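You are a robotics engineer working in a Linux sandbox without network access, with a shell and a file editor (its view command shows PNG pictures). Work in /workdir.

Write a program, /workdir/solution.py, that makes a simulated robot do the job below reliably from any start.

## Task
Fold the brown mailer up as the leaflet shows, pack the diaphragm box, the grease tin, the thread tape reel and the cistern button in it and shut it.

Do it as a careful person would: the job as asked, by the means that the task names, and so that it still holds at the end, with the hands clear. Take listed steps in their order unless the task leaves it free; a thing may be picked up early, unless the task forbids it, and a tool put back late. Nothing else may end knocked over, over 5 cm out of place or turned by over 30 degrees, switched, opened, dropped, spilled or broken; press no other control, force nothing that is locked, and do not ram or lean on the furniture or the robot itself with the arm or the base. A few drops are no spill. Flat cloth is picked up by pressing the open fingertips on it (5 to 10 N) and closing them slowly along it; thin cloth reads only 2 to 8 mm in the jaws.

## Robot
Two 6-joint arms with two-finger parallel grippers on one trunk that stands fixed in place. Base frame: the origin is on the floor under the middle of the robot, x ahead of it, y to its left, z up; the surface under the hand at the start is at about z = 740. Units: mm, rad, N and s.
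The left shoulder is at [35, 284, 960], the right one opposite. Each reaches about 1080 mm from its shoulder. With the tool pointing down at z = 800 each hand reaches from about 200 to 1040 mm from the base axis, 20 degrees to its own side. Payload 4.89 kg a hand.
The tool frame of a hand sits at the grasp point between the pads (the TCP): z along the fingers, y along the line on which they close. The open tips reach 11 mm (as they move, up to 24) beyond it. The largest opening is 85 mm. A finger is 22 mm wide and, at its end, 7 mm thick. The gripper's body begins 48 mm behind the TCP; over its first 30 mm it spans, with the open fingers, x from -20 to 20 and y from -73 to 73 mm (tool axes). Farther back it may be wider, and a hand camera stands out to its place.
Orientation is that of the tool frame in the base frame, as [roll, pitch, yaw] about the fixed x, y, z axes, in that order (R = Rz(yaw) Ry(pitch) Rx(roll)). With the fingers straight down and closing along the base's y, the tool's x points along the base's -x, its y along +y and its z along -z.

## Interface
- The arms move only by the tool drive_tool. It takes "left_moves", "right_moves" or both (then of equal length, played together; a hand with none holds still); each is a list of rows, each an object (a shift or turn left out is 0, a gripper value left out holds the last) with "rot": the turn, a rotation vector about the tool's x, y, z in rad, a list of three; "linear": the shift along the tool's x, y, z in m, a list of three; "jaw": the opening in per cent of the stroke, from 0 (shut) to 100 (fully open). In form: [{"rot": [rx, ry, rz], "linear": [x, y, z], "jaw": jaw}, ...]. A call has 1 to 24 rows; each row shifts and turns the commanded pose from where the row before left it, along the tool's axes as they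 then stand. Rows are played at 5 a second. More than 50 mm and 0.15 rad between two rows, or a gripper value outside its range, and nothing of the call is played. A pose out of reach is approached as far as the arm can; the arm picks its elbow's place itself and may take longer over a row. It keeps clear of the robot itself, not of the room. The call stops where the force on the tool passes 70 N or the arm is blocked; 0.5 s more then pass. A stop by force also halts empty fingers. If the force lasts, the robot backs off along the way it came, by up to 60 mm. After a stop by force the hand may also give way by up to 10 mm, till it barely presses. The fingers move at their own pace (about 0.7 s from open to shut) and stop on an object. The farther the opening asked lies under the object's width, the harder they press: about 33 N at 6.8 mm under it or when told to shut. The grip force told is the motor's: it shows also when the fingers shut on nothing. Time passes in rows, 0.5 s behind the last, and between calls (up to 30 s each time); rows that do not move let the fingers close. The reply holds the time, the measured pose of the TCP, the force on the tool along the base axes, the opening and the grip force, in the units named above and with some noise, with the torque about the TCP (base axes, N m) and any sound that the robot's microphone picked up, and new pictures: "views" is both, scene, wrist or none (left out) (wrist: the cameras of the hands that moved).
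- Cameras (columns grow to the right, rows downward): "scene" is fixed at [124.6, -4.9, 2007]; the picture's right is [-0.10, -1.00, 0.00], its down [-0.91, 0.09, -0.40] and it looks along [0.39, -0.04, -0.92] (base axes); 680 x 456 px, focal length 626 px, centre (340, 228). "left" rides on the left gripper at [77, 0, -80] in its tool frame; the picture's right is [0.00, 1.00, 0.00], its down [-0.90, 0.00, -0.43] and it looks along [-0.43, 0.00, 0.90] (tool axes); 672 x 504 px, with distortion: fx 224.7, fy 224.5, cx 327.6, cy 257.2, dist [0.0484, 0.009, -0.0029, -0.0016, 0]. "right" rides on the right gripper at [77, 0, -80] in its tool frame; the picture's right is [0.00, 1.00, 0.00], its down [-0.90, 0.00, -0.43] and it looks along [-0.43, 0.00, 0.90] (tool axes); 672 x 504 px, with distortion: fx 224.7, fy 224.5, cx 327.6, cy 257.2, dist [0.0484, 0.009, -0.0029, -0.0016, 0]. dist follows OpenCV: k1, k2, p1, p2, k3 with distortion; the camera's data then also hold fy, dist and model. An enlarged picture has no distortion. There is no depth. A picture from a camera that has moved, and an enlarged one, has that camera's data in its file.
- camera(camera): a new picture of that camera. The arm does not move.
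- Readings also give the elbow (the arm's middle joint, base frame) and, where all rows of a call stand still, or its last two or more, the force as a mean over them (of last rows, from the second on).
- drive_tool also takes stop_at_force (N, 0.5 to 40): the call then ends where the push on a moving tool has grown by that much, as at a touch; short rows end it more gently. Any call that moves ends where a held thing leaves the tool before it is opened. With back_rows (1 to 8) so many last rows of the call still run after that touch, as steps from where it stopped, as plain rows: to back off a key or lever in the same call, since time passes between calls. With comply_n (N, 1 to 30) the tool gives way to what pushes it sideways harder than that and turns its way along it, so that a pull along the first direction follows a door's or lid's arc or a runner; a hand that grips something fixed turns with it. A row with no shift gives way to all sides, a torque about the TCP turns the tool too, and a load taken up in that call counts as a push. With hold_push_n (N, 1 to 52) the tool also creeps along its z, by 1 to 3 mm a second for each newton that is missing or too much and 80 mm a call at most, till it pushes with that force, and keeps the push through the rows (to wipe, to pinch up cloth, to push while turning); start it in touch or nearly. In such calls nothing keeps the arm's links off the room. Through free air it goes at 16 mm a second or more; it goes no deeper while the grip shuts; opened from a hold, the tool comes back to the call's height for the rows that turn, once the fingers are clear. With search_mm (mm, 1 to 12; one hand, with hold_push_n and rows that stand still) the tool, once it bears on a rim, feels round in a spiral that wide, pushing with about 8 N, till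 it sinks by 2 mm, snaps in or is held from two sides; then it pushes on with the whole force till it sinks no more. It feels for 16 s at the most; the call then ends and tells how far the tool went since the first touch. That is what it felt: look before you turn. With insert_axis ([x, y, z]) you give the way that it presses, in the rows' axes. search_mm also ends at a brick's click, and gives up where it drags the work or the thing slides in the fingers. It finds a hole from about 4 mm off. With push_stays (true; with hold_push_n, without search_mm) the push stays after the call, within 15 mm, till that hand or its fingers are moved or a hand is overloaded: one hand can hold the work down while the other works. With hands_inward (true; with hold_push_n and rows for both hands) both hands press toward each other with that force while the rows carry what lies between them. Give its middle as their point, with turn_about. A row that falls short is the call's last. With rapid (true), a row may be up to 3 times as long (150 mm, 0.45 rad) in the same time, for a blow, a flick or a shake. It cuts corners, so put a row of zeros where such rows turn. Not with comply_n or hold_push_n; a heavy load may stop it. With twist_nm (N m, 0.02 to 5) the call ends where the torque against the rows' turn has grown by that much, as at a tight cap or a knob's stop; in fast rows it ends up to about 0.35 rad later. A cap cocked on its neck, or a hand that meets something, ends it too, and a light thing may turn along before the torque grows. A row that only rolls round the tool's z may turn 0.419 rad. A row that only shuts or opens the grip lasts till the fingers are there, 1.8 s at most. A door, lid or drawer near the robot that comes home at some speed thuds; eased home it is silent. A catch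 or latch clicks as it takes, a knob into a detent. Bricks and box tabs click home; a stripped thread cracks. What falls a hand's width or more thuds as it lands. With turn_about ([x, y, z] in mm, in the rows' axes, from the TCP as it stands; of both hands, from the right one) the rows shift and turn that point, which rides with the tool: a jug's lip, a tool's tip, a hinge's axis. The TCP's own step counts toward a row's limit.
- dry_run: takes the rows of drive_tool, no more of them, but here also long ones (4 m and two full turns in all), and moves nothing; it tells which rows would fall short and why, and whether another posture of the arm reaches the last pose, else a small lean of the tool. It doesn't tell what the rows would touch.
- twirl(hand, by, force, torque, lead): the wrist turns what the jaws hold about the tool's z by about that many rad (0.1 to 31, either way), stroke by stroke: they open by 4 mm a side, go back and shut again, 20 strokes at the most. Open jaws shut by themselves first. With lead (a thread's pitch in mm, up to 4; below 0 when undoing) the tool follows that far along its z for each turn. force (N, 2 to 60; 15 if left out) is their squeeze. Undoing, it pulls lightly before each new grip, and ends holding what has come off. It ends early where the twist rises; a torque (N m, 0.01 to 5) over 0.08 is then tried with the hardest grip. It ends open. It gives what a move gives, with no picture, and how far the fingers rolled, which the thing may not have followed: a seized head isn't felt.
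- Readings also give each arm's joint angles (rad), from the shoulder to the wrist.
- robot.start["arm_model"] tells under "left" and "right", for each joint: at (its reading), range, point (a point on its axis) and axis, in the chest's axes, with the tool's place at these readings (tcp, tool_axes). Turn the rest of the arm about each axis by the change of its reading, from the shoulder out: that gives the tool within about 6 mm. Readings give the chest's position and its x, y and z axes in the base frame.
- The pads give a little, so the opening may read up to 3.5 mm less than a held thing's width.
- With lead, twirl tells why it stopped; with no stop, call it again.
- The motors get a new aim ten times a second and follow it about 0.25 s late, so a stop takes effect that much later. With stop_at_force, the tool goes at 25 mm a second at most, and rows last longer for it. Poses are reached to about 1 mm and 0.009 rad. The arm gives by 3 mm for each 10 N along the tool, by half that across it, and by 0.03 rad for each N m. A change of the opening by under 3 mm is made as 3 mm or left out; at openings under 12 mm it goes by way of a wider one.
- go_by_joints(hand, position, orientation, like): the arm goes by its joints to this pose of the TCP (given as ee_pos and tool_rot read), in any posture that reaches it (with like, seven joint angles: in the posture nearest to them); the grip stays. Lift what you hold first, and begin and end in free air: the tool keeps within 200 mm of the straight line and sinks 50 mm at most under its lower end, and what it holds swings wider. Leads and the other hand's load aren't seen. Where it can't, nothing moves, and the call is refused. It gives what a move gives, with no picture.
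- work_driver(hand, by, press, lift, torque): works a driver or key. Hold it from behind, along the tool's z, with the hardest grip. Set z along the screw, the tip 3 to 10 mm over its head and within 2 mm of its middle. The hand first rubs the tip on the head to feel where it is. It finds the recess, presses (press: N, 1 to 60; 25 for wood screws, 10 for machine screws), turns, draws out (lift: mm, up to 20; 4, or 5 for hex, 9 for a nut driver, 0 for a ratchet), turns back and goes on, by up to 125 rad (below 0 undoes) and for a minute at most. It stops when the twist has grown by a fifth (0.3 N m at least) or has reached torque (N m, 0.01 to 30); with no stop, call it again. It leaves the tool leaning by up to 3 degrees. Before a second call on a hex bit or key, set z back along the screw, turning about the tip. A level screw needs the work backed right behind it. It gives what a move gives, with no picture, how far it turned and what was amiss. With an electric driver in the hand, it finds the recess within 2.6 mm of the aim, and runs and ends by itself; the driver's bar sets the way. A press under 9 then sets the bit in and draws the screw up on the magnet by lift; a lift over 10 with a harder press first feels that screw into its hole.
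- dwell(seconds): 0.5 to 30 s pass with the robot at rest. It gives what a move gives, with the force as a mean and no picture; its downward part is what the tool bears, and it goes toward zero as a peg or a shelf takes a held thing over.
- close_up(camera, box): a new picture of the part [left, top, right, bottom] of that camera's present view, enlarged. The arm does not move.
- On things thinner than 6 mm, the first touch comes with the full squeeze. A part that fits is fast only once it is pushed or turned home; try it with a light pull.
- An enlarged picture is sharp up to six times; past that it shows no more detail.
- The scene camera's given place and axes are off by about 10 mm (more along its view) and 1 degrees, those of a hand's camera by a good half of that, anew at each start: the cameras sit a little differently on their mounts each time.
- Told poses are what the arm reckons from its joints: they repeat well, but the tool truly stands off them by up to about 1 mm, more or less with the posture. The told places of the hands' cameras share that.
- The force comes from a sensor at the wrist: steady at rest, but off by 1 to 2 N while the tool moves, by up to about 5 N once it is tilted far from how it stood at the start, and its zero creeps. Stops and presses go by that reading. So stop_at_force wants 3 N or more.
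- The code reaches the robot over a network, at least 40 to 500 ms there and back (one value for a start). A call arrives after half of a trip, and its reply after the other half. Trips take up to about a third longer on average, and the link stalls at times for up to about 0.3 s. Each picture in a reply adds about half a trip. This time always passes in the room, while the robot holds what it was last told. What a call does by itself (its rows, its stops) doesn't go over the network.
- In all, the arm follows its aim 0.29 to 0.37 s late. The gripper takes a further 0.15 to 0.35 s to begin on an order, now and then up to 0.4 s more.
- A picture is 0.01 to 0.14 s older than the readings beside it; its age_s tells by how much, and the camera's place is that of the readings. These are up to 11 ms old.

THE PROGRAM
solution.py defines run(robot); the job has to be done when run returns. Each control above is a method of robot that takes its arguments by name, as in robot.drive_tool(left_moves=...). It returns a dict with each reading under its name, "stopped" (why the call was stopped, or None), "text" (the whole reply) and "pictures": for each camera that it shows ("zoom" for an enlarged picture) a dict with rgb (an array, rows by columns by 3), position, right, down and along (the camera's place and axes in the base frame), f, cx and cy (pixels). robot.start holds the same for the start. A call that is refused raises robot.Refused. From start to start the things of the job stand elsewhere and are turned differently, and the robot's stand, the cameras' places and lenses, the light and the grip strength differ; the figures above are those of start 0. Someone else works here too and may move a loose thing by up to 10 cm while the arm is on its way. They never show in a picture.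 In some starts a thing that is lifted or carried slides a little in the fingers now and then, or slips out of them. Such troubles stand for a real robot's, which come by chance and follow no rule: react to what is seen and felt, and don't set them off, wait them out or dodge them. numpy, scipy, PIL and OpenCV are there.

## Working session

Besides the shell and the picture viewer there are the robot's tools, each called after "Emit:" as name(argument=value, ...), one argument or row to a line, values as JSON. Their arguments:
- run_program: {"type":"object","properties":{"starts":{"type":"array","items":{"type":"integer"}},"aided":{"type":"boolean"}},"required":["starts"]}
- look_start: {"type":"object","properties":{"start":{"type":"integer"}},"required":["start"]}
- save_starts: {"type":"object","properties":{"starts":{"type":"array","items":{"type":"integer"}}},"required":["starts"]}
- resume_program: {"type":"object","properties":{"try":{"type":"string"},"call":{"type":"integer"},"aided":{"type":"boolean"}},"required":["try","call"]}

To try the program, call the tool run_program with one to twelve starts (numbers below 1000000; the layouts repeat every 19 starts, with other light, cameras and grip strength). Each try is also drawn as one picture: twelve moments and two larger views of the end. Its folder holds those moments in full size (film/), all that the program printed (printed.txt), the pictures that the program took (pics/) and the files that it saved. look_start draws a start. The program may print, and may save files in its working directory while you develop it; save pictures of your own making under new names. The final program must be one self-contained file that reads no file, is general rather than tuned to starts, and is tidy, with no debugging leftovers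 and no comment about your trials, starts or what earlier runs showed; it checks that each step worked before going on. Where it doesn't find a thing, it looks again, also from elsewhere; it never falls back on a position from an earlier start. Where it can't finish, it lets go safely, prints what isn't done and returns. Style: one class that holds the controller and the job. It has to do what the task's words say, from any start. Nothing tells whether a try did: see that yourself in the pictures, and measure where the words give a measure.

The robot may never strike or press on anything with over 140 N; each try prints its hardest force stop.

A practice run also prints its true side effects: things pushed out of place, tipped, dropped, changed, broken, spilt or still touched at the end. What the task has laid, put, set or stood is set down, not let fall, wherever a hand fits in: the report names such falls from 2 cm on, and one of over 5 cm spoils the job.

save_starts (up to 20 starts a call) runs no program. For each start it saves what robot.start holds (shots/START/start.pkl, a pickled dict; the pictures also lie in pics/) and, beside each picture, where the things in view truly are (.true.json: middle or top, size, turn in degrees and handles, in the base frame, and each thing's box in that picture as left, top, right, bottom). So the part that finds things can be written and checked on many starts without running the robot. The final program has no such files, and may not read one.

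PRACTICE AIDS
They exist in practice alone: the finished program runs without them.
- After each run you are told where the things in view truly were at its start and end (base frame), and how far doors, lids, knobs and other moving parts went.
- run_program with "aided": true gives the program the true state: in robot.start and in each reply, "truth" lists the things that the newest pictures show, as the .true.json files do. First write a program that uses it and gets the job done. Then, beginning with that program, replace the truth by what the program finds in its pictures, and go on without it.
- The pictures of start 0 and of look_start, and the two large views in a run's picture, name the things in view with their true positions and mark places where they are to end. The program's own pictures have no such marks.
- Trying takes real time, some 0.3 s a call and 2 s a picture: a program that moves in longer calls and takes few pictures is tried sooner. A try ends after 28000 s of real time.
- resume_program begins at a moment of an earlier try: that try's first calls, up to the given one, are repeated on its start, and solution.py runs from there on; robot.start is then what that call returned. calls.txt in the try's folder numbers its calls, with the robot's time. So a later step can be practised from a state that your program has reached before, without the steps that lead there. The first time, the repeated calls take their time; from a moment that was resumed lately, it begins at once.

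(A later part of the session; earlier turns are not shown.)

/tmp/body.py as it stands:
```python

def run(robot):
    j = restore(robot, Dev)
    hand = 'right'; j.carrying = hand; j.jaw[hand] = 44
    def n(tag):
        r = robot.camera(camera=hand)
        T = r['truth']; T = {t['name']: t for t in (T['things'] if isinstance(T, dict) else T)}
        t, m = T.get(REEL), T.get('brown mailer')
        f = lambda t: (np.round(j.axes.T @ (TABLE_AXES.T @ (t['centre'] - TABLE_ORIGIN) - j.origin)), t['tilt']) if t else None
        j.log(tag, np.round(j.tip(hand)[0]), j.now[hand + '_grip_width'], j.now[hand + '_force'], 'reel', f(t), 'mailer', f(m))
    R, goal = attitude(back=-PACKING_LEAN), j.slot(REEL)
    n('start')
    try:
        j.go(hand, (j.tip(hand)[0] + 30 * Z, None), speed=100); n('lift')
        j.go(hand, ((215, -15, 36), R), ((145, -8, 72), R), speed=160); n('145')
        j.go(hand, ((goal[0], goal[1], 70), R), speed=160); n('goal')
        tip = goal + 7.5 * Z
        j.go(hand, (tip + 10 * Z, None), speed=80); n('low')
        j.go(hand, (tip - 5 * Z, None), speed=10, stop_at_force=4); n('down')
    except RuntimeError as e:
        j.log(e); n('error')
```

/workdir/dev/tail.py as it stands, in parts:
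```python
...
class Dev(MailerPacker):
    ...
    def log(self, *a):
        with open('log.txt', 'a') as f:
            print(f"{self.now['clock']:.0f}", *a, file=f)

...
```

```bash
cd /workdir; sed -n 880,1260p dev/main.py
```

```text
        self.move(left=[((-60, -35, 130), leant, 75), ((0, -12, 35), leant)], right=[((215, 10, 150), attitude(-45, 45), 64)])
        self.pin('left', (0, -12, CARD), 21)
        self.clear_wing(1, 85 - 3 * attempt)
        self.unpin('left')

    @staticmethod
    def before_front_wall(angle, gap=0.):
        """The right fingertip under or before the front wall when that stands at angle."""
        lean = np.interp(angle, (70, 110), (20, 0))
        R, hinge = attitude(0, 17, -lean), vec(40, -56.5, 1.5)
        along, out = vec(0, -cos(angle), sin(angle)), vec(0, -sin(angle), -cos(angle))
        if angle < 90 - lean:
            face, down = vec(0, cos(lean), sin(lean)), vec(0, sin(lean), -cos(lean))
            return hinge + 48 * along + 1.5 * out + 14 * down - (11 + gap) * face, R
        return against(hinge + np.interp(angle, (100, 160), (34, 42)) * along + (1.5 + gap) * out, out, R), R

    def fold_front_wall(self, attempt):
        post = attitude(0, -19, -11)
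        start, R = self.before_front_wall(0, 10)
        self.square_up(5)
        self.move(left=[((-90, -15, 120), post, 0), ((-32, -2, 70), post), ((-32, 11, 20), post)],
                  right=[((200, -40, 150), attitude(0, 18), 0), (start + (20, -18, 100), attitude(0, 18, -15))])
        self.pin('left', (-32, 11, CARD), 40)
        self.go('right', (start + (0, -12, 25), R), (start, R), speed=120)
        self.go('right', *[self.before_front_wall(a) for a in range(0, 111, 10)], speed=55)
        self.go('right', *[self.before_front_wall(a) for a in range(120, 151, 10)], speed=15)
        self.press('right', self.before_front_wall(155)[0], 30 + 6 * attempt)
        self.wait(9)
        self.go('right', *[self.before_front_wall(a) for a in range(150, 69, -10)], self.before_front_wall(70, 15), speed=80)
        self.go('right', (self.before_front_wall(70, 15)[0] + (40, 0, 90), attitude(0, 20, -10)))
        self.unpin('left')

    @staticmethod
    def outside_ear(side, end, angle, gap=0.):
        """A fingertip outside an ear (end: -1 front, 1 back) when that is turned in by angle."""
        if end > 0:
            R = attitude(0, side * 40, np.interp(angle, (35, 85), (0, -24)))
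        else:
            R = attitude(0, side * np.interp(angle, (35, 80), (25, 40)))
        along, out = vec(side * cos(angle), -end * sin(angle), 0), vec(side * sin(angle), end * cos(angle), 0)
        hinge = vec(side * 89.8, end * 56.5, np.interp(angle, (35, 90), (10, 17)))
        return against(hinge + np.interp(angle, (0, 30, 60), (44, 40, 34)) * along + (1.5 + gap) * out, out, R), R

    def fold_ears(self, side):
        """Sweeps the front ear and then the back ear of one side right over, so that they spring back square."""
        work, other = HANDS[::-side]
        post, ears = attitude(0, -side * 14, -17), [f'{work} {end} ear' for end in ('front', 'back')]
        self.square_up(12)
        for end, ear in zip(SIDES, ears):
            angle = np.clip(self.shape[ear], -75, 0)
            start, R = self.outside_ear(side, end, angle, 26)
            if end < 0:
                self.move(**{other: [((-side * 60, -10, 110), post, 0), ((-side * 25, 6, 20), post)],
                             work: [(start + (side * 40, -10, 100), R, 0)]})
                self.pin(other, (-side * 25, 6, CARD), 28)
            else:
                way = (side * 135, -10), (side * 172, 30), (side * 172, 120), (start[0], 120)
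                self.go(work, *[((x, y, 22), R) for x, y in way], speed=130)
            self.go(work, (start, R))
            self.go(work, *[self.outside_ear(side, end, a) for a in np.linspace(angle, 162, 14)], speed=60)
            self.wait(2.5)
            self.go(work, *[self.outside_ear(side, end, a) for a in (145, 125, 105, 88)], speed=60)
            self.shape[ear] = 88.
        self.go(work, ((side * 132, 8, 30), attitude(0, side * 33, -12)), ((side * 160, -10, 110), attitude(0, side * 25)), speed=120)
        self.unpin(other)

    def slide_tray(self, inset):
        """Takes the tray by its front wall and slides it, square to the edge, till its middle is inset behind that."""
        def slide(_):
            R = attitude(90, 8)
            self.go('right', ((60, -60, 120), R, 36), ((38, -60, 70), R), ((34, -59, 22), R), ((34, -56.5, 22), R, 6))
            self.grip('right', 0)
            self.shape.update(y=self.edge + inset, yaw=0.)
            self.use_mailer_frame()
            self.go('right', ((34, -56.5, 22), R), speed=70)
            self.grip('right', 30)
            self.go('right', ((44, -58, 110), R))

        self.achieve('Sliding the tray', slide, (),
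                     lambda shape: abs(shape['y'] - self.edge - inset) < inset / 10 + 3 and abs(shape['yaw']) < 5)

    @staticmethod
    def fork(side, x, y, z, lean, width=40.):
        """The open hand, leant outward, with its inner fingertip x from the tray's middle at height z."""
        reach = width / 2 + 3.75
        R = attitude(0, side * lean, np.interp(lean, (25, 55), (-10, 3)))
        return vec(side * (x + reach * cos(lean)), y, z - reach * sin(lean)), R, width

    def clear_wing(self, side, back):
        """Bends a wing back, out of the way of the side that rises before it, and pushes the back wall to that angle."""
        hand, R = HANDS[side > 0], attitude(-side * 90, side * 55)
        crease, out = vec(side * 81.9, 56.5, 112), side * 15 * X
        self.go(hand, ((side * 165, 48, 140), R, 64), ((side * 130, 48, 125), R), ((side * 97, 48, 112), R), (crease + out, R, 20), speed=130)
        self.grip(hand, 0)
        self.go(hand, *[(crease + turn(Z, side * a) @ out, turn(Z, side * a) @ R) for a in (12, 24, 36)])
        self.wait(1)
        self.go(hand, *[(crease + turn(Z, side * a) @ out, turn(Z, side * a) @ R) for a in (22, 10)])
        self.grip(hand, 30)
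        self.go(hand, (self.tip(hand)[0] + (13.5 + 112 * cos(back)) * Y, None), speed=40)
        self.go(hand, ((side * 100, 64, 114), None), ((side * 165, 68, 140), R), ((side * 215, 10, 140), attitude(-side * 45, side * 45)))
        self.shape[hand + ' wing'] = -10.

    def lift_side(self, side):
        """Stands a side up: a flat one from under its overhanging corner, one that has sprung back by its wall."""
        hand = HANDS[side > 0]
        if self.shape[hand + ' wall'] > 25:
            path = (170, 110, 45), (140, 78, 50), (95, 78, 50), (70, 72, 42)
            return self.go(hand, *[self.fork(side, x, 0, z, lean) for x, z, lean in path], speed=80)
        self.go(hand, self.fork(side, 220, -46, 120, 40, 0), self.fork(side, 220, -48, 25, 58, 0))
        self.go(hand, self.fork(side, 210, -48, -15, 58, 0), self.fork(side, 177, -48, -15, 58, 0), speed=100)
        path = []
        for a in range(0, 91, 10):
            off = np.interp(a, (0, 30, 90), (16, 6, 3))
            path.append(self.fork(side, 93.3 + 80 * cos(a) + off * sin(a), np.interp(a, (35, 80), (-46, 0)),
                                  1.5 + 80 * sin(a) - off * cos(a), 58, 40 * (a > 60)))
        self.go(hand, *path, speed=80)
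        self.go(hand, *[self.fork(side, x, 0, z, lean) for x, z, lean in ((84, 82, 58), (70, 78, 50), (61, 68, 40))], speed=50)

    def seat_lining(self, side):
        """Turns the lining down over the ears, pinches it till its tabs are over their slots and draws it down.

        The outer finger stays by the wall while the hand shuts, so that the tray is not pushed along."""
        hand, up = HANDS[side > 0], attitude(back=-10)
        path = (57, 56, 32), (56, 44, 20), (56, 32, 8), (57, 14, 0)
        self.go(hand, *[self.fork(side, x, 0, z, lean) for x, z, lean in path], speed=50)
        self.go(hand, *[((side * (95.5 - width / 2), 0, 14), up, width) for width in range(36, 15, -4)])
        self.go(hand, ((side * 90.5, 0, 14), up, 0))
        self.grip(hand, 0)
        self.grip(hand, 20)
        idle = self.now[hand + '_force']
        for x in range(97, 106, 2):
            self.go(hand, ((side * x, 0, 14), up), speed=15)
            if math.dist(self.now[hand + '_force'], idle) > 6:
                break
        self.go(hand, ((side * (x - 8), 0, 8), up), speed=7)
        self.grip(hand, 28)
        self.go(hand, ((side * (x - 10), 0, 20), up), ((side * (x - 11), -12, 72), up))

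    def roll_side(self, side, attempt):
        """Rolls a side over the ears and presses on its top till both tabs have clicked home."""
        work, other = HANDS[::-side]
        post, thumb = attitude(-side * 45, -side * 16, -9), attitude(side * 90, 0, -10)
        self.move(**{other: [((-side * 60, -10, 120), post, 0), ((-side * 32, 4, 20), post)]})
        self.pin(other, (-side * 38, 4, CARD), 33)
        if self.shape[work + ' wall'] < 80:
            self.clicks = 0
            back_is_free = self.shape[other + ' wall'] < 80
            if self.shape[work + ' wing'] > -5 or back_is_free and (attempt or self.shape['back'] > 90.3):
                self.clear_wing(side, 85 if back_is_free else 90)
            self.lift_side(side)
            self.seat_lining(side)
        self.go(work, ((side * 89, -22, 76), attitude(side * 45, 0, -12), 0), ((side * 88, -12, 72), thumb))
        for y, force in ((-7, 32), (-24, 42), (8, 42)):
            self.go(work, ((side * 88, y, 60), thumb), speed=60)
            self.press(work, (side * 87, y, 51), force)
            self.go(work, ((side * 88, y, 62), thumb), speed=60)
            if self.clicks > 1 or not self.clicks and not attempt:
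                break
        self.go(work, ((side * 100, -15, 85), thumb), ((side * 150, -35, 120), attitude(side * 45, side * 15, -10)))
        self.unpin(other)
        if self.clicks:
            self.shape.update(front=90., back=90.)

    def raise_walls(self):
        ears = [(f'{hand} {end} ear', range(-65, 16, 10)) for end in ('front', 'back') for hand in HANDS]
        self.achieve('Folding the back wall', self.fold_back_wall,
                     [('back', range(0, 121, 6)), ('lid', range(-6, 25, 3)), ('right wing', range(0, 41, 8)), *ears[2:]],
                     lambda shape: shape['back'] > 88)
        self.achieve('Easing the lid back', self.ease_lid_back, [('back', range(78, 103, 3)), ('right wing', range(-18, 23, 8))],
                     lambda shape: shape['back'] < 93.5)
        self.achieve('Folding the front wall', self.fold_front_wall,
                     [('front', range(0, 91, 6)), *ears[:2]], lambda shape: shape['front'] > 83)

    def turn_ears_in(self):
        for hand, side in zip(HANDS[::-1], SIDES[::-1]):
            ears = [f'{hand} {end} ear' for end in ('front', 'back')]
            self.achieve(f'Turning the {hand} ears in', lambda _: self.fold_ears(side),
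                         [(ear, range(-80, 91, 10)) for ear in ears] + [('back', range(70, 101, 3))],
                         lambda shape: min(shape[ear] for ear in ears) > 55)

    def roll_sides(self):
        states = [(wall, wall / 2, 0) for wall in range(0, 61, 10)] + [(50, 40, 30), (50, 40, 62), (90, 80, 99), (90, 90, 90)]
        self.slide_tray(16)
        for hand, side in zip(HANDS[::-1], SIDES[::-1]):
            self.achieve(f'Rolling the {hand} side', lambda attempt: self.roll_side(side, attempt),
                         [([f'{hand} {part}' for part in ('wall', 'top', 'lining')], states)],
                         lambda shape: self.clicks and shape[hand + ' wall'] > 80)
            self.shape.update({f'{hand} {part}': 90. for part in ('wall', 'top', 'lining')})
        self.slide_tray(90)

    # ---------------------------------------------------------------- packing

    def slot(self, name):
        """Where a thing's foot belongs, in the mailer's frame: the four lie in two stacks, clear of the wings and flap."""
        x, below = STACKS[name]
        return vec(x, 4, CARD + HEIGHT.get(below, 0))

    def in_frame(self, name):
        return self.axes.T @ (self.things[name][0] - self.origin)

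    def stow(self, name):
        depth = 5 if STACKS[name][1] else 7.5
        held = self.pick(name, depth, (PACKING_LEAN,))
        if not held:
            return self.park(name)
        (hand, width), R, goal = held, attitude(back=-PACKING_LEAN), self.slot(name)
        self.use_mailer_frame()
        tip = self.tip(hand)[0]
        if abs(tip[0]) > 100:
            side = np.sign(tip[0])
            self.go(hand, (tip + 30 * Z, None), speed=100)
            self.go(hand, ((side * 215, -15, 36), R), ((side * 145, -8, 78), R), ((side * 70, 0, 78), R), speed=160)
        else:
            self.go(hand, ((tip[0], tip[1], 72), None), speed=100)
        self.go(hand, ((goal[0], goal[1], 70), R), speed=160)
        self.set_down(name, hand, width, goal + depth * Z)
        self.go(hand, ((goal[0], goal[1], 70), R))

    def draw_to_slot(self, name):
        """Holds the tray, presses on a thing that lies askew in it and draws that to its slot or to where it can be taken."""
        self.use_mailer_frame()
        place, goal = self.in_frame(name), self.slot(name)
        if abs(place[2] - goal[2]) > 5:
            goal = self.slot(REEL)
        side = SIDES[int(place[0] + goal[0] > 0)]
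        (hand, other), R, hold = HANDS[::-side], attitude(0, side * 6, -18), attitude(-side * 90, -side * 22)
        top = vec(*np.clip(place[:2], (-55, -30), (55, 25)), place[2] + HEIGHT[name])
        self.move(**{hand: [((side * 215, -20, 120), R, 0), ((top[0], top[1], 75), R), (top + 10 * Z, R)],
                     other: [((-side * 215, -20, 130), hold, 0), ((-side * 100, -15, 75), hold), ((-side * 96, -15, 58), hold)]})
        self.pin(other, (-side * 96, -15, 51), 23)
        self.press(hand, top, 9)
        end = self.tip(hand)[0] + (goal - place) * (1, 1, 0)
        self.go(hand, (end, R), speed=20)
        self.go(hand, ((end[0], end[1], 75), R), speed=60)
        self.go(other, ((-side * 100, -15, 70), hold), ((-side * 215, -20, 130), attitude(0, -side * 22)))

    def seen_in_tray(self, name):
        """Looks into the tray from above and notes the thing's place if it is there."""
        self.use_mailer_frame()
        hand, side = min(zip(HANDS, SIDES), key=lambda pair: abs(self.tip(pair[0])[0][0]))
        R, here = attitude(back=-PACKING_LEAN), self.tip(hand)[0]
        if abs(here[0]) > 100:
            self.go(hand, ((here[0], here[1], max(here[2], 110)), None), ((side * max(215, abs(here[0])), -15, 130), R))
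        views = []
        for x in (-15, 70):
            self.go(hand, ((side * x, 0, 105), R, 80))
            views += self.look(hand)
        self.go(hand, ((side * 215, -20, 120), R))
        return self.spot(name, views, [self.origin + (CARD + z) * Z for z in (0, HEIGHT.get(STACKS[name][1], 19))], (70, 40))

    def pack(self, name):
        action = self.stow
        for attempt in range(8):
            if not self.attempt(f'Packing the {name}', action, name) or attempt:
                self.observe()
            action = self.stow
            if not self.seen_in_tray(name):
                self.find(name)
                continue
            off = self.in_frame(name) - self.slot(name)
            if np.linalg.norm(off) < 8 + attempt:
                return
            if abs(off[2]) < 5 and attempt % 3 < 2 or not self.choose_grasp(name, (PACKING_LEAN,), False):
                action = self.draw_to_slot
        raise RuntimeError(f'the {name} could not be packed')

    # ---------------------------------------------------------------- the lid

    def use_lid_frame(self):
        """The mailer's frame as it would be if the lid stood exactly upright on a square tray."""
        p, R = panel_frames(self.shape)['lid']
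        self.axes = R @ turn(X, -90)
        self.origin = p + R @ (0, 104.4, 1.5) - self.axes @ (0, 56.5, 49.4)

    def fold_wing(self, side):
        """Turns a wing in with the front finger and pinches it flat on the lid."""
        hand, R = HANDS[side > 0], attitude(-side * 90, side * 60)
        arc = [((side * (87.4 + 27 * cos(a) + 1.5 * sin(a)), 77.5 - 27 * sin(a) + 1.5 * cos(a), 98), R) for a in range(0, 91, 15)]
        self.go(hand, ((side * 150, 92, 115), R, 27), ((side * 114, 92, 98), R))
        self.go(hand, *arc, ((side * 40, 50.5, 96), R), speed=60)
        self.go(hand, ((side * 40, 54, 96), R, 12))
        self.grip(hand, 0)

    @staticmethod
    def outside_flap(angle, gap=0.):
        R, along, out = attitude(0, -30), vec(0, -sin(angle), cos(angle)), vec(0, cos(angle), sin(angle))
        return against(vec(-5, 56.5, 159) + 31 * along + (1.5 + gap) * out, out, R), R

    def crease_lid(self, attempt):
        """The right hand holds the lid while the left folds the flap; then each hand creases a wing."""
        self.use_lid_frame()
        R, start = attitude(-90, 55), self.outside_flap(0, 16)
        self.move(left=[((-200, 20, 240), start[1], 0)], right=[((190, 20, 200), R, 44), ((150, 56.5, 175), R)])
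        self.go('right', ((61, 56.5, 112), R), speed=100)
        self.grip('right', 0)
        self.go('left', (start[0] + (-60, 0, 50), None), start)
        self.go('left', *[self.outside_flap(a) for a in (*range(0, 121, 15), 125)], speed=60)
        self.wait(6)
        self.go('left', *[self.outside_flap(a) for a in (105, 85, 65)], self.outside_flap(60, 20),
                ((-170, 70, 200), attitude(45, -45)), speed=130)
        self.fold_wing(-1)
        self.grip('right', 30)
        self.go('right', ((150, 56.5, 170), R))
        self.fold_wing(1)
        self.move(*[[((s * 42, 58.5 - width / 2, 97), None, width) for width in range(16, 45, 4)] + [((s * 42, 36.5, 97), None, 70)]
                    for s in SIDES])
        self.move(*[[((s * 140, 36.5, 120), None), ((s * 190, 10, 170), attitude(-s * 45, s * 30))] for s in SIDES])

    @staticmethod
    def on_lid(angle, gap=0.):
        """The open right hand with its front finger on the lid; from 60 degrees on, its rear one backs the tray."""
        lean = np.interp(angle, (0, 30, 60, 90), (8, 18, 40, 10))
        along, out, across = vec(0, -sin(angle), cos(angle)), vec(0, cos(angle), sin(angle)), vec(0, cos(lean), -sin(lean))
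        reach = np.interp(angle, (0, 20, 40, 60, 75, 90), (86, 80, 66, 52.5, 55, 57))
        tip = vec(-10, 56.5, 49.4) + reach * along + (1.5 + gap) * out + across * (30 + 7.5 * (out @ across > 0))
        return tip + 4.1 * vec(0, sin(lean), cos(lean)), attitude(-90, 22, lean), 60

    @staticmethod
    def on_flap(lid, flap, reach=30., gap=0.):
        R, angle = attitude(0, -18, -33), lid + flap
        along, out = vec(0, -sin(angle), cos(angle)), vec(0, cos(angle), sin(angle))
        return against(vec(-5, 56.5 - 109.6 * sin(lid), 49.4 + 109.6 * cos(lid)) + reach * along + (1.5 + gap) * out, out, R), R

    def tuck_lid_in(self, attempt):
        """The right hand lowers the lid while the left first holds the tray and then guides the flap inside."""
        start, (above, R), hold = self.on_lid(-8, gap=8), self.on_flap(58, 55, gap=14), attitude(-90, -22)
        self.move(left=[((-140, -15, 130), hold, 0), ((-100, -15, 75), hold), ((-96, -15, 58), hold)],
                  right=[(start[0] + (190, 0, 10), start[1], 60), (start[0] + (140, 0, 0), None), start])
        self.pin('left', (-96, -15, 51), 23)
        self.go('right', *[self.on_lid(a) for a in range(-8, 57, 8)], self.on_lid(62), speed=60)
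        self.go('left', ((-97, -15, 58), hold), ((-115, -70, 72), attitude(-60, -25, -10)),
                ((-70, -115, above[2]), attitude(-20, -20, -25)), (above, R))
        self.go('left', *[self.on_flap(59, a) for a in range(60, 121, 10)], self.on_flap(59, 122), speed=60)
        for steps in (((64, 122, 28), (68, 121, 25)), ((73, 117, 17), (77, 112, 10))):
            self.move(left=[self.on_flap(*step) for step in steps], right=[self.on_lid(step[0] + 3) for step in steps], speed=30)
        self.go('left', ((-15, -85, 68), R), ((-130, -90, 130), attitude(0, -18, -20)))
        self.go('right', self.on_lid(86), self.on_lid(90), self.on_lid(90, gap=-3.5), speed=25)
        self.wait(8)
        self.go('right', self.on_lid(90, gap=10), ((150, -40, 170), None))

    def prepare_lid(self):
        self.observe(('lid', range(-10, 21, 3)))
        wings = [hand + ' wing' for hand in HANDS]
        self.shape.update(dict.fromkeys(wings, 95.), flap=64.)
        self.achieve('Creasing the lid', self.crease_lid,
                     [('lid', range(-10, 21, 3)), ('flap', range(0, 101, 8))] + [(wing, (0, 20, 40, 100)) for wing in wings],
                     lambda shape: shape['flap'] > 40 and min(shape[wing] for wing in wings) > 60)

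    def shut(self):
        self.shape.update(lid=90., flap=90.)
        self.achieve('Shutting the lid', self.tuck_lid_in, [('lid', range(0, 91, 5)), ('flap', range(50, 91, 10))],
                     lambda shape: shape['lid'] > 84)

    # ---------------------------------------------------------------- the job

    def work(self):
        steps = [('find the mailer and the things', self.survey),
                 ("bring the blank to the table's edge", self.place_blank),
                 ('raise the front and back wall', self.raise_walls),
                 ('turn the ears in', self.turn_ears_in),
                 ('roll the side walls over', self.roll_sides),
                 *[(f'pack the {name}', lambda name=name: self.pack(name)) for name in STACKS],
                 ('fold the wings and the flap', self.prepare_lid),
                 ('shut the lid', self.shut)]
        for index, (_, step) in enumerate(steps):
            try:
                step()
            except RuntimeError as error:
                print(f'Stopped: {error}. Not done:', '; '.join(what for what, _ in steps[index:]))
                return self.withdraw()
        print('The mailer is folded, packed and shut.')


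def run(robot):
    MailerPacker(robot).work()
```

```bash
cd /workdir; cat dev/tail.py; cat dev/data.py; cat dev/res.py; cat dev/mk.sh; ls dev
```

```text
import pickle, time
NAMES = {'front wall': 'front', 'back wall': 'back', 'tuck flap': 'flap'}
AB = lambda n: ''.join(w[0] for w in n.split()).upper() + ('n' if 'wing' in n else '') if ' ' in n else n


class Dev(MailerPacker):
    override = False

    def log(self, *a):
        with open('log.txt', 'a') as f:
            print(f"{self.now['clock']:.0f}", *a, file=f)

    def play(self, steps, **options):
        before = self.now
        stopped = super().play(steps, **options)
        if stopped and 'limit' in stopped:
            for r in before, self.now:
                self.log('   SPIKE', r['clock'], *[f"{h[0]} f={np.round(r[h + '_force'])} p={np.round(r[h + '_ee_pos'], 1)} w={r[h + '_grip_width']}" for h in HANDS])
        if 'views' in options: self.seen = self.now
        extra = [l for l in self.now['text'].split('\n') if l and not l.startswith(('clock', 'left_', 'right_', 'chest', 'stops so far', 'left joints allow', 'right joints allow'))]
        if extra and 'views' not in options and not ('left the' in (stopped or '') and not self.carrying) and not (stopped and 'stop_at_force' in options and 'left the' not in stopped):
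            self.log('   TEXT', ' '.join(extra).split('; the commanded')[0][:150])
        return stopped

    def realign(self, hand):
        before = self.lag(hand)
        super().realign(hand)
        if before > 2.5 or self.lag(hand) > 1.4: self.log('   REALIGN', hand, round(before, 1), round(self.lag(hand), 1))

    def look(self, *hands):
        views = super().look(*hands)
        self.looks = getattr(self, 'looks', 0) + 1
        T = self.seen.get('truth') or []
        T = T['things'] if isinstance(T, dict) else T
        self.T, self.true = {t['name']: t for t in T}, {}
        for n, t in self.T.items():
            if n == 'brown mailer':
                p = TABLE_AXES.T @ (t['centre'] - TABLE_ORIGIN)
                self.true.update(x=p[0], y=p[1], yaw=wrap(t['yaw'] + 90.))
            elif 'now' in t and n.startswith('brown mailer '):
                n = n[13:]
                self.true[NAMES.get(n, n.replace('lid wing', 'wing').replace('outer wall', 'wall').replace('wall top', 'top').replace('inner wall', 'lining'))] = t['now']
        return views

    def fit(self, *a, **k):
        shape, self.agreement = super().fit(*a, **k)
        return shape, self.agreement

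    def compare(self, tag):
        s, t = self.shape, self.true
        self.log(tag, f"L{self.looks} q={self.agreement:.2f} ({s['x']:.0f},{s['y'] - self.edge:.1f},{s['yaw']:.1f})",
                 'err ' + ','.join(f"{wrap(s[k] - t[k]):.1f}" for k in ('x', 'y', 'yaw')) if 'x' in t else '',
                 *[f"{AB(n)}={s[n]:.0f}" + (f"/{t[n]:.0f}" if n in t else '') for n in list(PANELS)[1:] if abs(s[n]) > 2 or abs(t.get(n, 0)) > 2])

    def survey(self):
        super().survey()
        self.compare(f'survey edge {self.edge}')

    def observe(self, *ranges):
        before, views = dict(self.shape), None
        try:
            views = super().observe(*ranges)
        except RuntimeError as e:
            self.log('OBSERVE FAILED', e)
            if not (self.true and self.override):
                raise
        self.compare('  observe')
        self.saved = getattr(self, 'saved', []) + [dict(look=self.looks, clock=self.seen['clock'], before=before, ranges=[(n, list(r)) for n, r in ranges], true=self.true, after=dict(self.shape), mounts=self.mounts, edge=self.edge, things=dict(self.things))]
        pickle.dump(self.saved, open('observed.pkl', 'wb'))
        if self.override:
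            bad = [k for k, v in self.true.items() if abs(wrap(self.shape[k] - v)) > (2.5 if k in ('x', 'y', 'yaw') else 3 if k in ('back', 'lid', 'front') else 15)]
            if bad:
                self.log('    OVERRIDE', *map(AB, bad))
                self.shape.update({k: float(self.true[k]) for k in bad})
            self.use_mailer_frame()
        return views or self.look(*HANDS)

    def match_thing(self, *a):
        r = super().match_thing(*a)
        self.score = r[0]
        return r

    def spot(self, name, views, centres=None, span=(600, 290)):
        ok = super().spot(name, views, centres, span)
        t = self.T.get(name)
        err = np.round(self.things[name][0] - TABLE_AXES.T @ (t['centre'] - TABLE_ORIGIN) + HEIGHT[name] / 2 * Z) if ok and t else None
        if centres or (err is not None and abs(err).max() > 3):
            self.log('    spot', name[:4], f'L{self.looks} {self.score:.2f}', np.int32(self.things[name][0] - (0, self.edge, 0)) if ok else 'NOT SEEN', 'err', err, f"tilt {t['tilt']}" if t and t['tilt'] else '')
        return ok

    def set_down(self, name, hand, width, tip):
        super().set_down(name, hand, width, tip)
        self.log('    down', name[:4], np.round(self.tip(hand)[0] - tip, 1))

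    def press(self, hand, point, force):
        idle = self.now[hand + '_force'][2]
        super().press(hand, point, force)
        self.log('    press', hand[0], force, f"{self.now[hand + '_force'][2] - idle:.0f}N z={self.tip(hand)[0][2]:.1f} clicks {self.clicks}")

    def shove(self, holds, route):
        self.log('    shove', np.int32(holds[1][0][:2]), 'to', np.int32(route[-1][0][:2] - (0, self.edge)), round(route[-1][1]))
        self.shoving = True
        super().shove(holds, route)
        self.shoving = False

    def move(self, *a, **k):
        r = super().move(*a, **k)
        if getattr(self, 'shoving', False) and 'stop_at_force' in k:
            self.log('      f', r, *[f"{np.int32(np.round(TABLE_AXES.T @ self.now[h + '_force']))} z={self.measured(h)[0][2] - 24.2:.1f}" for h in HANDS])
        return r

    def note(self, tag, cam='scene'):
        r = self.robot.camera(camera=cam)
        T = r.get('truth') or []
        T = {t['name'].replace('brown mailer ', ''): t for t in (T['things'] if isinstance(T, dict) else T)}
        m = T.get('brown mailer')
        self.log(f'[{tag}]', f"({-m['centre'][1]:.0f},{m['centre'][0] - self.edge:.0f},{m['centre'][2]:.0f}) {m['yaw'] + 90:.0f} {m['tilt']}" if m else '',
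                 *[f"{AB(n)}={t['now']:.0f}" for n, t in sorted(T.items()) if abs(t.get('now', 0)) > 1.5], '|',
                 *[','.join(f'{v:.0f}' for v in self.axes.T @ TABLE_AXES.T @ self.now[h + '_force']) for h in HANDS])

    def seat_lining(self, side):
        self.note('lifted', HANDS[side > 0])
        super().seat_lining(side)
        self.note('seated', HANDS[side > 0])

    def clear_wing(self, side, back):
        super().clear_wing(side, back)
        self.note('wing', HANDS[side > 0])

    def withdraw(self):
        self.log('WITHDRAW')
        super().withdraw()


def announce(name):
    def method(self, *a, **k):
        self.log(name, *a)
        try:
            return getattr(MailerPacker, name)(self, *a, **k)
        except Exception as e:
            self.log('ERROR in', name, str(e)[:150])
            raise
    setattr(Dev, name, method)


for name in 'park turn_blank find fold_back_wall ease_lid_back fold_front_wall fold_ears slide_tray roll_side stow draw_to_slot crease_lid tuck_lid_in draw_blank_in'.split():
    announce(name)


def run(robot):
    Dev(robot).work()
import sys,glob,json,cv2,numpy as np,pickle
sys.path.insert(0,'/workdir/dev')
def pic(fn):
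    d=json.load(open(fn+'.json')); d={k:(np.array(v) if isinstance(v,list) else v) for k,v in d.items()}; d['rgb']=cv2.imread(fn+'.png')[...,::-1].copy(); return d
def truth(s):
    T={}
    for c in('left','right','scene'): T.update({t['name']:t for t in json.load(open(f'/workdir/shots/{s%19}/pics/000_{c}.true.json'))['things']})
    return T
def views(j,run,nums=None):
    V=[]
    for f in sorted(glob.glob(f'/workdir/runs/{run}/pics/*.png')):
        n,h=f.split('/')[-1][:-4].split('_')
        if h in('left','right') and (nums is None or int(n) in nums): V.append(j.prepare(h,pic(f[:-4]),85 if int(n)==0 else 0)); V[-1]['n']=int(n)
    return V
def bare(C):
    j=C.__new__(C); j.mounts={h:np.zeros(6) for h in('left','right')}; return j
def overlay(j,V,M,fn='/tmp/a.png',cols=2,zoom=1.4):
    ims=[]
    for v,m in zip(V,M):
        a=cv2.resize(np.uint8(v['rgb'][...,::-1]*(.8+.4*v['free'][...,None])*1.1).copy(),None,fx=zoom,fy=zoom,interpolation=cv2.INTER_CUBIC)
        for p,n,o,f in zip(m['pixel'],m['normal'],m['offset'],m['found']):
            q=(p-o*n+.5)*zoom-.5; cv2.circle(a,tuple(np.int32(q*16)),20,(0,0,255) if not f else (0,255,0) if abs(o)<1.2 else (255,0,255),-1,16,4)
        ims.append(a)
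    while len(ims)%cols: ims.append(ims[0]*0)
    cv2.imwrite(fn,np.vstack([np.hstack(ims[i:i+cols]) for i in range(0,len(ims),cols)]))
"""res.py RUN TIME [RUN TIME ...] -- body.py : builds solution.py that resumes with the state of the last observe at TIME."""
import sys,pickle,re,os,numpy as np
args=sys.argv[1:]; body=open(args[-1]).read(); S={}
for run,t in zip(args[:-1:2],args[1:-1:2]):
    t=float(t); d=f'/workdir/runs/{run}/'
    calls=[(int(l.split()[0]),float(l.split()[1])) for l in open(d+'calls.txt') if l[0].isdigit()]
    n,tt=min(calls,key=lambda c:abs(c[1]-t))
    times=[float(l.split()[0]) for l in open(d+'log.txt') if re.match(r'\d+ +observe',l)]
    o=pickle.load(open(d+'observed.pkl','rb'))[max(i for i,x in enumerate(times) if x<=t+.6)]
    S[round(tt,1)]=dict(shape={k:round(float(v),2) for k,v in o['after'].items()},mounts={h:np.round(v,3).tolist() for h,v in o['mounts'].items()},edge=float(o['edge']),things={k:(p.tolist(),float(y)) for k,(p,y) in o.get('things',{}).items()})
    print(run,'call',n,'t',tt)
open('/tmp/res_tail.py','w').write(f'''

STATES={S!r}
def restore(robot, cls=None):
    j=(cls or Dev)(robot); s=STATES[min(STATES,key=lambda t:abs(t-robot.start['clock']))]
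    j.shape=dict(s['shape']); j.edge=s['edge']; j.mounts={{h:np.array(v) for h,v in s['mounts'].items()}}; j.things={{k:(np.array(p),y) for k,(p,y) in s['things'].items()}}
    j.jaw={{h:(0 if w<1.5 else w) for h,w in j.jaw.items()}}; j.use_mailer_frame(); j.agreement=0
    return j
'''+body)
os.system('./mk.sh /tmp/res_tail.py')
#!/bin/bash
cd /workdir; if [ "$1" = final ]; then cp dev/main.py solution.py; else cat dev/main.py dev/tail.py $@ > solution.py; fi; python3 -c "import solution"
aid.py
askew.py
data.py
e1.py
e10.py
e11.py
e12.py
e13.py
e2.py
e3.py
e4.py
e5.py
e6.py
e7.py
e8.py
e9.py
edge0.py
fold.py
fold_run36.py
geom.py
ghost.py
kin.py
lib0.py
loc.py
main.py
main_038.py
main_039.py
main_041.py
main_042.py
main_044.py
main_047.py
main_048.py
main_052.py
mk.sh
mot.py
obs.py
part2.py
reach.py
res.py
sheet.py
sim.py
t0.py
t1.py
t2.py
t3.py
tail.py
topdown.py
v1.py
v2.py
v3.py
v4.py
vis.py
```

```bash
cd /workdir/dev; cat > /tmp/wb.py <<'E'
import sys,glob,cv2,numpy as np
sys.path.insert(0,'/workdir/dev')
from data import *
def mode(rgb):
    rgb=cv2.GaussianBlur(rgb.astype(np.float32),(0,0),.7)
    free=np.zeros(rgb.shape[:2],bool); free[3:300,3:-3]=1
    t=np.log((rgb+1)/(rgb[...,1:2]+1))[free&(rgb[...,1]>40)]
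    c=np.histogram2d(t[:,0],t[:,2],41,[(-.41,.41)]*2)[0]
    c=cv2.GaussianBlur(c,(0,0),1)
    p=np.array(np.unravel_index(c.argmax(),c.shape))*.02-.4
    g=abs(t[:,::2]-p).max(1)<.1
    return np.median(t[g],0)[::2],g.mean(),np.median(rgb[free][:,1])
for run in sorted(glob.glob('/workdir/runs/052_*'))+sorted(glob.glob('/workdir/runs/048_*')):
    for h in('left','right'):
        M=[mode(cv2.imread(f)[...,::-1]) for f in sorted(glob.glob(run+f'/pics/*_{h}.png'))]
        m=np.array([x[0] for x in M]); s=np.array([x[1] for x in M]); b=np.array([x[2] for x in M])
        print(run[-12:],h[0],len(M),np.round(np.median(m,0),2),'first',np.round(m[0],2),'min',np.round(m.min(0),2),'max',np.round(m.max(0),2),'share min',round(s.min(),2),'bright',int(b.min()),int(b.max()))
E
python3 /tmp/wb.py
```

```text
052_start100 l 38 [-0.03  0.01] first [-0.04  0.02] min [-0.04 -0.28] max [0.15 0.02] share min 0.53 bright 74 133
052_start100 r 38 [-0.03 -0.01] first [-0.03 -0.02] min [-0.04 -0.28] max [ 0.14 -0.  ] share min 0.5 bright 96 149
052_start103 l 45 [ 0. -0.] first [ 0.02 -0.04] min [-0.01 -0.27] max [0.17 0.01] share min 0.35 bright 103 144
052_start103 r 45 [-0.06  0.02] first [-0.05 -0.02] min [-0.07 -0.24] max [0.1  0.03] share min 0.34 bright 118 154
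052_start104 l 41 [-0.01 -0.05] first [-0.01 -0.05] min [-0.02 -0.11] max [ 0.03 -0.05] share min 0.53 bright 103 148
052_start104 r 42 [-0.04 -0.04] first [-0.04 -0.03] min [-0.05 -0.31] max [ 0.13 -0.02] share min 0.49 bright 90 143
052_start106 l 36 [-0.03 -0.01] first [-0.03 -0.  ] min [-0.04 -0.06] max [0.01 0.  ] share min 0.52 bright 78 131
052_start106 r 36 [-0.05  0.01] first [-0.05  0.01] min [-0.06 -0.05] max [-0.01  0.02] share min 0.49 bright 78 129
052_start107 l 40 [-0.05  0.  ] first [-0.05  0.01] min [-0.05 -0.05] max [-0.01  0.01] share min 0.53 bright 114 160
052_start107 r 42 [-0.08  0.01] first [-0.07  0.01] min [-0.08 -0.25] max [0.1  0.02] share min 0.49 bright 95 145
052_start109 l 39 [-0.03 -0.05] first [-0.03 -0.03] min [-0.03 -0.32] max [ 0.15 -0.03] share min 0.48 bright 114 172
052_start109 r 42 [-0.05  0.  ] first [-0.06  0.01] min [-0.07 -0.27] max [0.12 0.02] share min 0.49 bright 77 116
052_start112 l 38 [-0.04  0.05] first [-0.03  0.05] min [-0.04  0.  ] max [-0.    0.06] share min 0.51 bright 104 169
052_start112 r 34 [-0.04  0.05] first [-0.04  0.05] min [-0.05  0.  ] max [-0.01  0.06] share min 0.52 bright 105 145
052_start113 l 31 [-0.   -0.04] first [ 0.02 -0.07] min [-0.01 -0.08] max [ 0.03 -0.01] share min 0.56 bright 98 140
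052_start113 r 35 [-0.01 -0.03] first [ 0.02 -0.07] min [-0.02 -0.08] max [ 0.03 -0.01] share min 0.5 bright 97 145
/052_start95 l 36 [-0.07 -0.02] first [-0.07  0.  ] min [-0.07 -0.25] max [0.09 0.01] share min 0.43 bright 116 170
/052_start95 r 32 [-0.03  0.  ] first [-0.04  0.02] min [-0.04 -0.05] max [0.02 0.03] share min 0.54 bright 124 173
/052_start96 l 38 [-0.17  0.1 ] first [-0.14  0.05] min [-0.18  0.05] max [-0.14  0.11] share min 0.51 bright 99 127
/052_start96 r 44 [-0.09  0.09] first [-0.06  0.04] min [-0.11 -0.2 ] max [0.1  0.09] share min 0.45 bright 85 130
/052_start97 l 10 [-0.11  0.03] first [-0.1   0.02] min [-0.12 -0.02] max [-0.08  0.03] share min 0.53 bright 130 157
/052_start97 r 8 [ 0.13 -0.13] first [ 0.13 -0.14] min [ 0.13 -0.18] max [ 0.16 -0.12] share min 0.53 bright 108 141
/052_start99 l 42 [ 0.01 -0.06] first [ 0.01 -0.04] min [ 0.01 -0.34] max [ 0.2  -0.04] share min 0.42 bright 89 129
/052_start99 r 36 [-0.03 -0.03] first [-0.03 -0.04] min [-0.04 -0.31] max [ 0.15 -0.01] share min 0.53 bright 90 144
/048_start76 l 36 [-0.04 -0.  ] first [-0.04  0.  ] min [-0.04 -0.07] max [0.01 0.01] share min 0.52 bright 77 130
/048_start76 r 32 [-0.03 -0.04] first [-0.04 -0.04] min [-0.04 -0.1 ] max [ 0.01 -0.03] share min 0.5 bright 84 147
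/048_start77 l 43 [-0.02  0.01] first [ 0.   -0.03] min [-0.03 -0.24] max [0.14 0.02] share min 0.47 bright 78 163
/048_start77 r 48 [-0.06  0.04] first [-0.03  0.  ] min [-0.07 -0.2 ] max [0.11 0.06] share min 0.48 bright 87 150
/048_start85 l 35 [-0.03  0.  ] first [-0.03  0.01] min [-0.04 -0.05] max [0.01 0.01] share min 0.53 bright 101 146
/048_start85 r 36 [-0.07  0.01] first [-0.07  0.01] min [-0.07 -0.27] max [0.11 0.02] share min 0.49 bright 83 132
/048_start87 l 32 [-0.05  0.  ] first [-0.05  0.02] min [-0.06 -0.04] max [-0.01  0.02] share min 0.51 bright 103 148
/048_start87 r 34 [ 0.04 -0.07] first [ 0.04 -0.08] min [ 0.04 -0.12] max [ 0.08 -0.05] share min 0.5 bright 92 138
/048_start88 l 42 [-0.03  0.06] first [-0.03  0.06] min [-0.04  0.01] max [0.01 0.07] share min 0.52 bright 103 147
/048_start88 r 34 [-0.01 -0.  ] first [-0.01 -0.01] min [-0.02 -0.05] max [0.03 0.01] share min 0.54 bright 84 130
/048_start90 l 39 [-0.01 -0.03] first [-0.02 -0.01] min [-0.02 -0.09] max [ 0.03 -0.01] share min 0.51 bright 73 123
/048_start90 r 42 [ 0.01 -0.06] first [ 0.   -0.05] min [ 0.   -0.34] max [ 0.18 -0.04] share min 0.5 bright 83 132
/048_start93 l 23 [-0.03 -0.03] first [-0.03 -0.03] min [-0.04 -0.08] max [ 0.   -0.02] share min 0.53 bright 129 155
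/048_start93 r 31 [ 0.   -0.07] first [-0.02 -0.06] min [-0.03 -0.31] max [ 0.14 -0.03] share min 0.47 bright 109 151
/048_start94 l 30 [-0.02 -0.02] first [-0.02 -0.01] min [-0.02 -0.06] max [ 0.02 -0.01] share min 0.54 bright 111 165
/048_start94 r 34 [ 0.   -0.04] first [ 0.01 -0.06] min [-0.01 -0.08] max [ 0.03 -0.02] share min 0.54 bright 93 149
```

```bash
cd /workdir; ls runs/052_start103/pics | head -20 | tr '\n' ' '; cat runs/052_start103/pics/033_left.json 2>/dev/null | head -c 900; echo; head -30 runs/052_start103/calls.txt | cut -c1-160; nproc; grep -n "tuck\|crease" -A6 runs/052_start103/log.txt | tail -50
```

```text
000_left.json 000_left.png 000_right.json 000_right.png 000_scene.json 000_scene.png 002_left.json 002_left.png 002_right.json 002_right.png 005_left.json 005_left.png 005_right.json 005_right.png 007_left.json 007_left.png 007_right.json 007_right.png 011_left.json 011_left.png 
1 2.7 s drive_tool
2 3.7 s drive_tool
3 6.5 s drive_tool
4 7.4 s drive_tool
5 11.2 s drive_tool
6 12.2 s drive_tool
7 13.2 s go_by_joints
8 16.5 s drive_tool
9 17.4 s drive_tool
10 19.3 s drive_tool
11 20.2 s drive_tool
12 27.1 s drive_tool
13 28.0 s drive_tool
14 29.2 s drive_tool
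15 30.9 s drive_tool
16 32.5 s drive_tool
17 33.8 s drive_tool
18 35.9 s drive_tool
19 38.1 s drive_tool
20 39.2 s drive_tool
21 41.8 s drive_tool
22 42.7 s drive_tool
23 44.0 s drive_tool
24 45.8 s drive_tool
25 46.7 s drive_tool
26 49.8 s drive_tool
27 50.8 s drive_tool
28 51.8 s go_by_joints
29 54.9 s drive_tool
30 55.9 s drive_tool
2
87:704 crease_lid 0
88-759   observe L47 q=0.99 (-53,90.2,0.1) err -0.3,-0.3,0.1 front=91 back=90 flap=56/57 LFE=90 LBE=89/90 LWn=101/103 LW=90/89 LT=90/91 LL=90 RFE=90 RBE=90/90 RWn=97/94 RW=90/89 RT=90/90 RL=90
89:759 tuck_lid_in 0
90-766     press l 23 20N z=38.7 clicks 2
91-803   observe L48 q=0.98 (-46,81.9,-1.8) err -1.1,-0.6,0.2 front=92 back=92 lid=51 flap=49 LFE=90 LBE=89/90 LWn=101/103 LW=90/89 LT=90/91 LL=90/88 RFE=90 RBE=90/90 RWn=97/94 RW=90/89 RT=90/90 RL=90/89
92:803 tuck_lid_in 1
93-810     press l 23 22N z=38.7 clicks 2
94-849   observe L49 q=1.00 (-34,64.3,-5.7) err -0.4,-0.2,0.3 front=91 back=92 lid=52/52 flap=53 LFE=90 LBE=89/90 LWn=101/103 LW=90/89 LT=90/91 LL=90 RFE=90 RBE=90/90 RWn=97/94 RW=90/89 RT=90/90 RL=90/90
95:849 tuck_lid_in 2
96-858     press l 23 20N z=38.7 clicks 2
97-897   observe L50 q=0.99 (-22,42.0,-6.8) err -1.0,-0.5,0.2 front=90 back=92 lid=52/52 flap=57 LFE=90 LBE=89/90 LWn=101/103 LW=90/89 LT=90/91 LL=90 RFE=90 RBE=90/90 RWn=97/94 RW=90/89 RT=90/89 RL=90/90
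98:897 tuck_lid_in 3
99-905     press l 23 22N z=38.7 clicks 2
100-938   observe L51 q=0.96 (-22,41.5,-7.9) err -0.9,-0.0,0.1 front=90 back=91 lid=82 flap=91 LFE=90 LBE=89/90 LWn=101/103 LW=90/89 LT=90/91 LL=90/88 RFE=90 RBE=90/90 RWn=97/94 RW=90/89 RT=90/89 RL=90/90
101-938 WITHDRAW
```

```bash
cd /workdir; python3 - <<'E'
import glob,re
for r in sorted(glob.glob('runs/04[2478]_*')+glob.glob('runs/052_*')):
    L=open(r+'/log.txt').read().split('\n')
    try: i=max(k for k,l in enumerate(L) if 'crease_lid' in l)
    except ValueError: continue
    edge=re.search(r'edge ([\d.]+)',' '.join(L)).group(1)
    obs=[l for l in L[i:] if 'observe' in l]
    pre=[l for l in L[:i] if 'observe' in l][-1]
    f=lambda l,k:(re.search(k+r'=(\S+)',l) or [0,'-'])[1]
    pos=lambda l:re.search(r'\((.*?)\)',l).group(1)
    print(r[5:],int(r.split('start')[1])%19,edge,'| pre lid',f(pre,'lid'),'| crease',pos(obs[0]),'flap',f(obs[0],'flap'),'lid',f(obs[0],'lid'),f(obs[0],'LWn'),f(obs[0],'RWn'),'| tucks',len(obs)-1,[ (pos(o),f(o,'lid')) for o in obs[1:]])
E
```

```text
042_start21 2 419.5 | pre lid - | crease -51,91.9,0.7 flap 63/64 lid - 106/103 109/96 | tucks 3 [('-51,92.1,-0.6', '83'), ('-51,92.6,-0.7', '82'), ('-51,92.9,-0.8', '82')]
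042_start24 5 419.0 | pre lid - | crease -49,90.3,0.2 flap 65/66 lid - 107/103 108/94 | tucks 3 [('-49,90.9,-1.1', '82'), ('-49,91.4,-1.1', '82'), ('-49,91.8,-1.2', '82')]
044_start19 0 370.0 | pre lid - | crease -53,92.7,-0.2 flap 62/63 lid - 101/103 98/93 | tucks 1 [('-55,92.1,-1.5', '86')]
044_start20 1 569.5 | pre lid - | crease -46,91.8,0.3 flap 62/63 lid - 101/103 98/95 | tucks 1 [('-45,92.9,-1.2', '86')]
044_start22 3 469.5 | pre lid - | crease -49,91.5,1.0 flap 63/63 lid - 100/103 98/94 | tucks 1 [('-49,91.7,0.1', '85')]
044_start25 6 471.5 | pre lid - | crease -73,94.8,0.5 flap 62/64 lid - 101/104 100/96 | tucks 1 [('-74,96.1,-0.8', '85')]
044_start26 7 520.0 | pre lid - | crease -58,92.7,-0.1 flap 65/65 lid - 101/103 99/95 | tucks 1 [('-59,93.2,-2.0', '86')]
044_start27 8 569.5 | pre lid - | crease -51,90.6,1.1 flap 65/66 lid - 101/103 98/95 | tucks 1 [('-51,91.7,-1.3', '85')]
044_start29 10 521.0 | pre lid - | crease -41,94.0,-0.3 flap 54/54 lid - 100/104 98/98 | tucks 1 [('-41,95.5,-1.2', '85')]
047_start58 1 570.0 | pre lid - | crease -43,90.7,1.0 flap 62/63 lid - 102/103 98/95 | tucks 1 [('-42,90.2,-0.6', '86/88')]
047_start61 4 419.0 | pre lid - | crease -53,91.7,0.5 flap 63/64 lid - 101/103 99/94 | tucks 1 [('-52,91.7,-0.9', '86')]
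047_start62 5 418.5 | pre lid - | crease -58,89.9,0.3 flap 62/62 lid - 100/103 99/95 | tucks 1 [('-58,89.1,-0.1', '85/88')]
047_start66 9 419.5 | pre lid - | crease -53,91.8,1.1 flap 63/64 lid - 101/104 98/96 | tucks 1 [('-52,91.4,-0.3', '87')]
047_start68 11 419.0 | pre lid - | crease -60,92.5,-0.2 flap 55/56 lid - 100/103 99/95 | tucks 1 [('-61,92.8,-1.8', '85')]
047_start69 12 420.5 | pre lid - | crease -41,95.1,0.5 flap 64/65 lid - 100/104 98/93 | tucks 1 [('-41,96.5,-1.0', '86')]
047_start70 13 469.5 | pre lid - | crease -52,93.2,0.1 flap 63/64 lid - 101/103 100/96 | tucks 1 [('-52,94.2,-1.2', '85')]
047_start71 14 420.5 | pre lid - | crease -54,95.3,0.1 flap 62/64 lid - 100/103 98/94 | tucks 1 [('-54,97.1,-1.9', '86')]
047_start72 15 469.5 | pre lid - | crease -50,92.6,0.2 flap 62/63 lid - 101/104 98/95 | tucks 1 [('-50,93.1,-0.6', '85')]
047_start73 16 419.5 | pre lid - | crease -57,94.1,0.5 flap 63/64 lid - 101/103 98/94 | tucks 1 [('-56,94.9,-2.3', '86')]
047_start74 17 419.5 | pre lid - | crease -38,94.2,0.3 flap 64/64 lid - 100/104 100/95 | tucks 1 [('-37,95.8,-1.4', '85')]
047_start75 18 519.5 | pre lid - | crease -55,92.9,-0.2 flap 52/54 lid - 101/103 99/94 | tucks 1 [('-55,93.1,-1.7', '86')]
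048_start76 0 370.5 | pre lid - | crease -51,93.4,-0.1 flap 64/64 lid - 100/103 98/94 | tucks 1 [('-52,93.7,-1.3', '89')]
048_start77 1 569.5 | pre lid - | crease -36,90.3,-0.3 flap 60/60 lid - 101/104 98/96 | tucks 3 [('-26,75.4,-2.2', '50'), ('-26,75.3,-3.0', '83'), ('-26,75.7,-3.1', '86')]
048_start85 9 419.5 | pre lid - | crease -44,90.9,1.0 flap 63/64 lid - 102/104 99/101 | tucks 1 [('-44,92.2,-0.6', '85')]
048_start87 11 418.5 | pre lid - | crease -48,114.8,-1.8 flap 63/63 lid - 100/103 98/95 | tucks 1 [('-47,115.9,-3.1', '89')]
048_start90 14 419.5 | pre lid - | crease -58,87.5,1.6 flap 65/64 lid - 101/103 97/95 | tucks 1 [('-58,88.2,0.5', '86')]
048_start94 18 520.5 | pre lid - | crease -50,94.0,0.9 flap 62/62 lid - 101/103 98/95 | tucks 1 [('-50,94.4,-0.3', '85')]
052_start100 5 419.5 | pre lid - | crease -47,93.2,0.7 flap 64/66 lid - 100/103 99/96 | tucks 1 [('-47,93.2,-0.8', '85')]
052_start103 8 569.5 | pre lid - | crease -53,90.2,0.1 flap 56/57 lid - 101/103 97/94 | tucks 4 [('-46,81.9,-1.8', '51'), ('-34,64.3,-5.7', '52/52'), ('-22,42.0,-6.8', '52/52'), ('-22,41.5,-7.9', '82')]
052_start104 9 418.5 | pre lid - | crease -53,91.9,1.2 flap 63/64 lid - 100/104 101/96 | tucks 1 [('-54,91.9,0.3', '90')]
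052_start106 11 418.0 | pre lid - | crease -59,98.6,-4.1 flap 55/56 lid - 101/104 99/102 | tucks 1 [('-59,99.4,-4.8', '86')]
052_start107 12 419.5 | pre lid - | crease -49,93.0,-0.3 flap 66/66 lid - 101/104 100/102 | tucks 1 [('-50,93.1,-1.9', '85')]
052_start109 14 418.5 | pre lid - | crease -55,87.2,1.5 flap 62/62 lid - 100/104 100/102 | tucks 1 [('-54,87.5,0.8', '86')]
052_start112 17 419.0 | pre lid - | crease -43,92.2,-0.5 flap 66/66 lid - 101/103 99/95 | tucks 1 [('-42,93.0,-1.8', '85')]
052_start113 18 519.0 | pre lid - | crease -42,92.1,0.4 flap 59/60 lid - 101/103 98/95 | tucks 1 [('-42,92.5,-0.4', '85')]
052_start95 0 369.5 | pre lid - | crease -54,91.9,0.1 flap 62/62 lid - 101/103 100/94 | tucks 1 [('-54,91.8,-1.1', '85')]
052_start96 1 569.5 | pre lid - | crease -45,93.2,-0.1 flap 64/65 lid - 99/104 99/96 | tucks 1 [('-44,94.2,-1.8', '90')]
052_start99 4 420.0 | pre lid - | crease -54,93.1,0.5 flap 62/63 lid - 100/103 98/94 | tucks 1 [('-55,93.8,-0.9', '85')]
```

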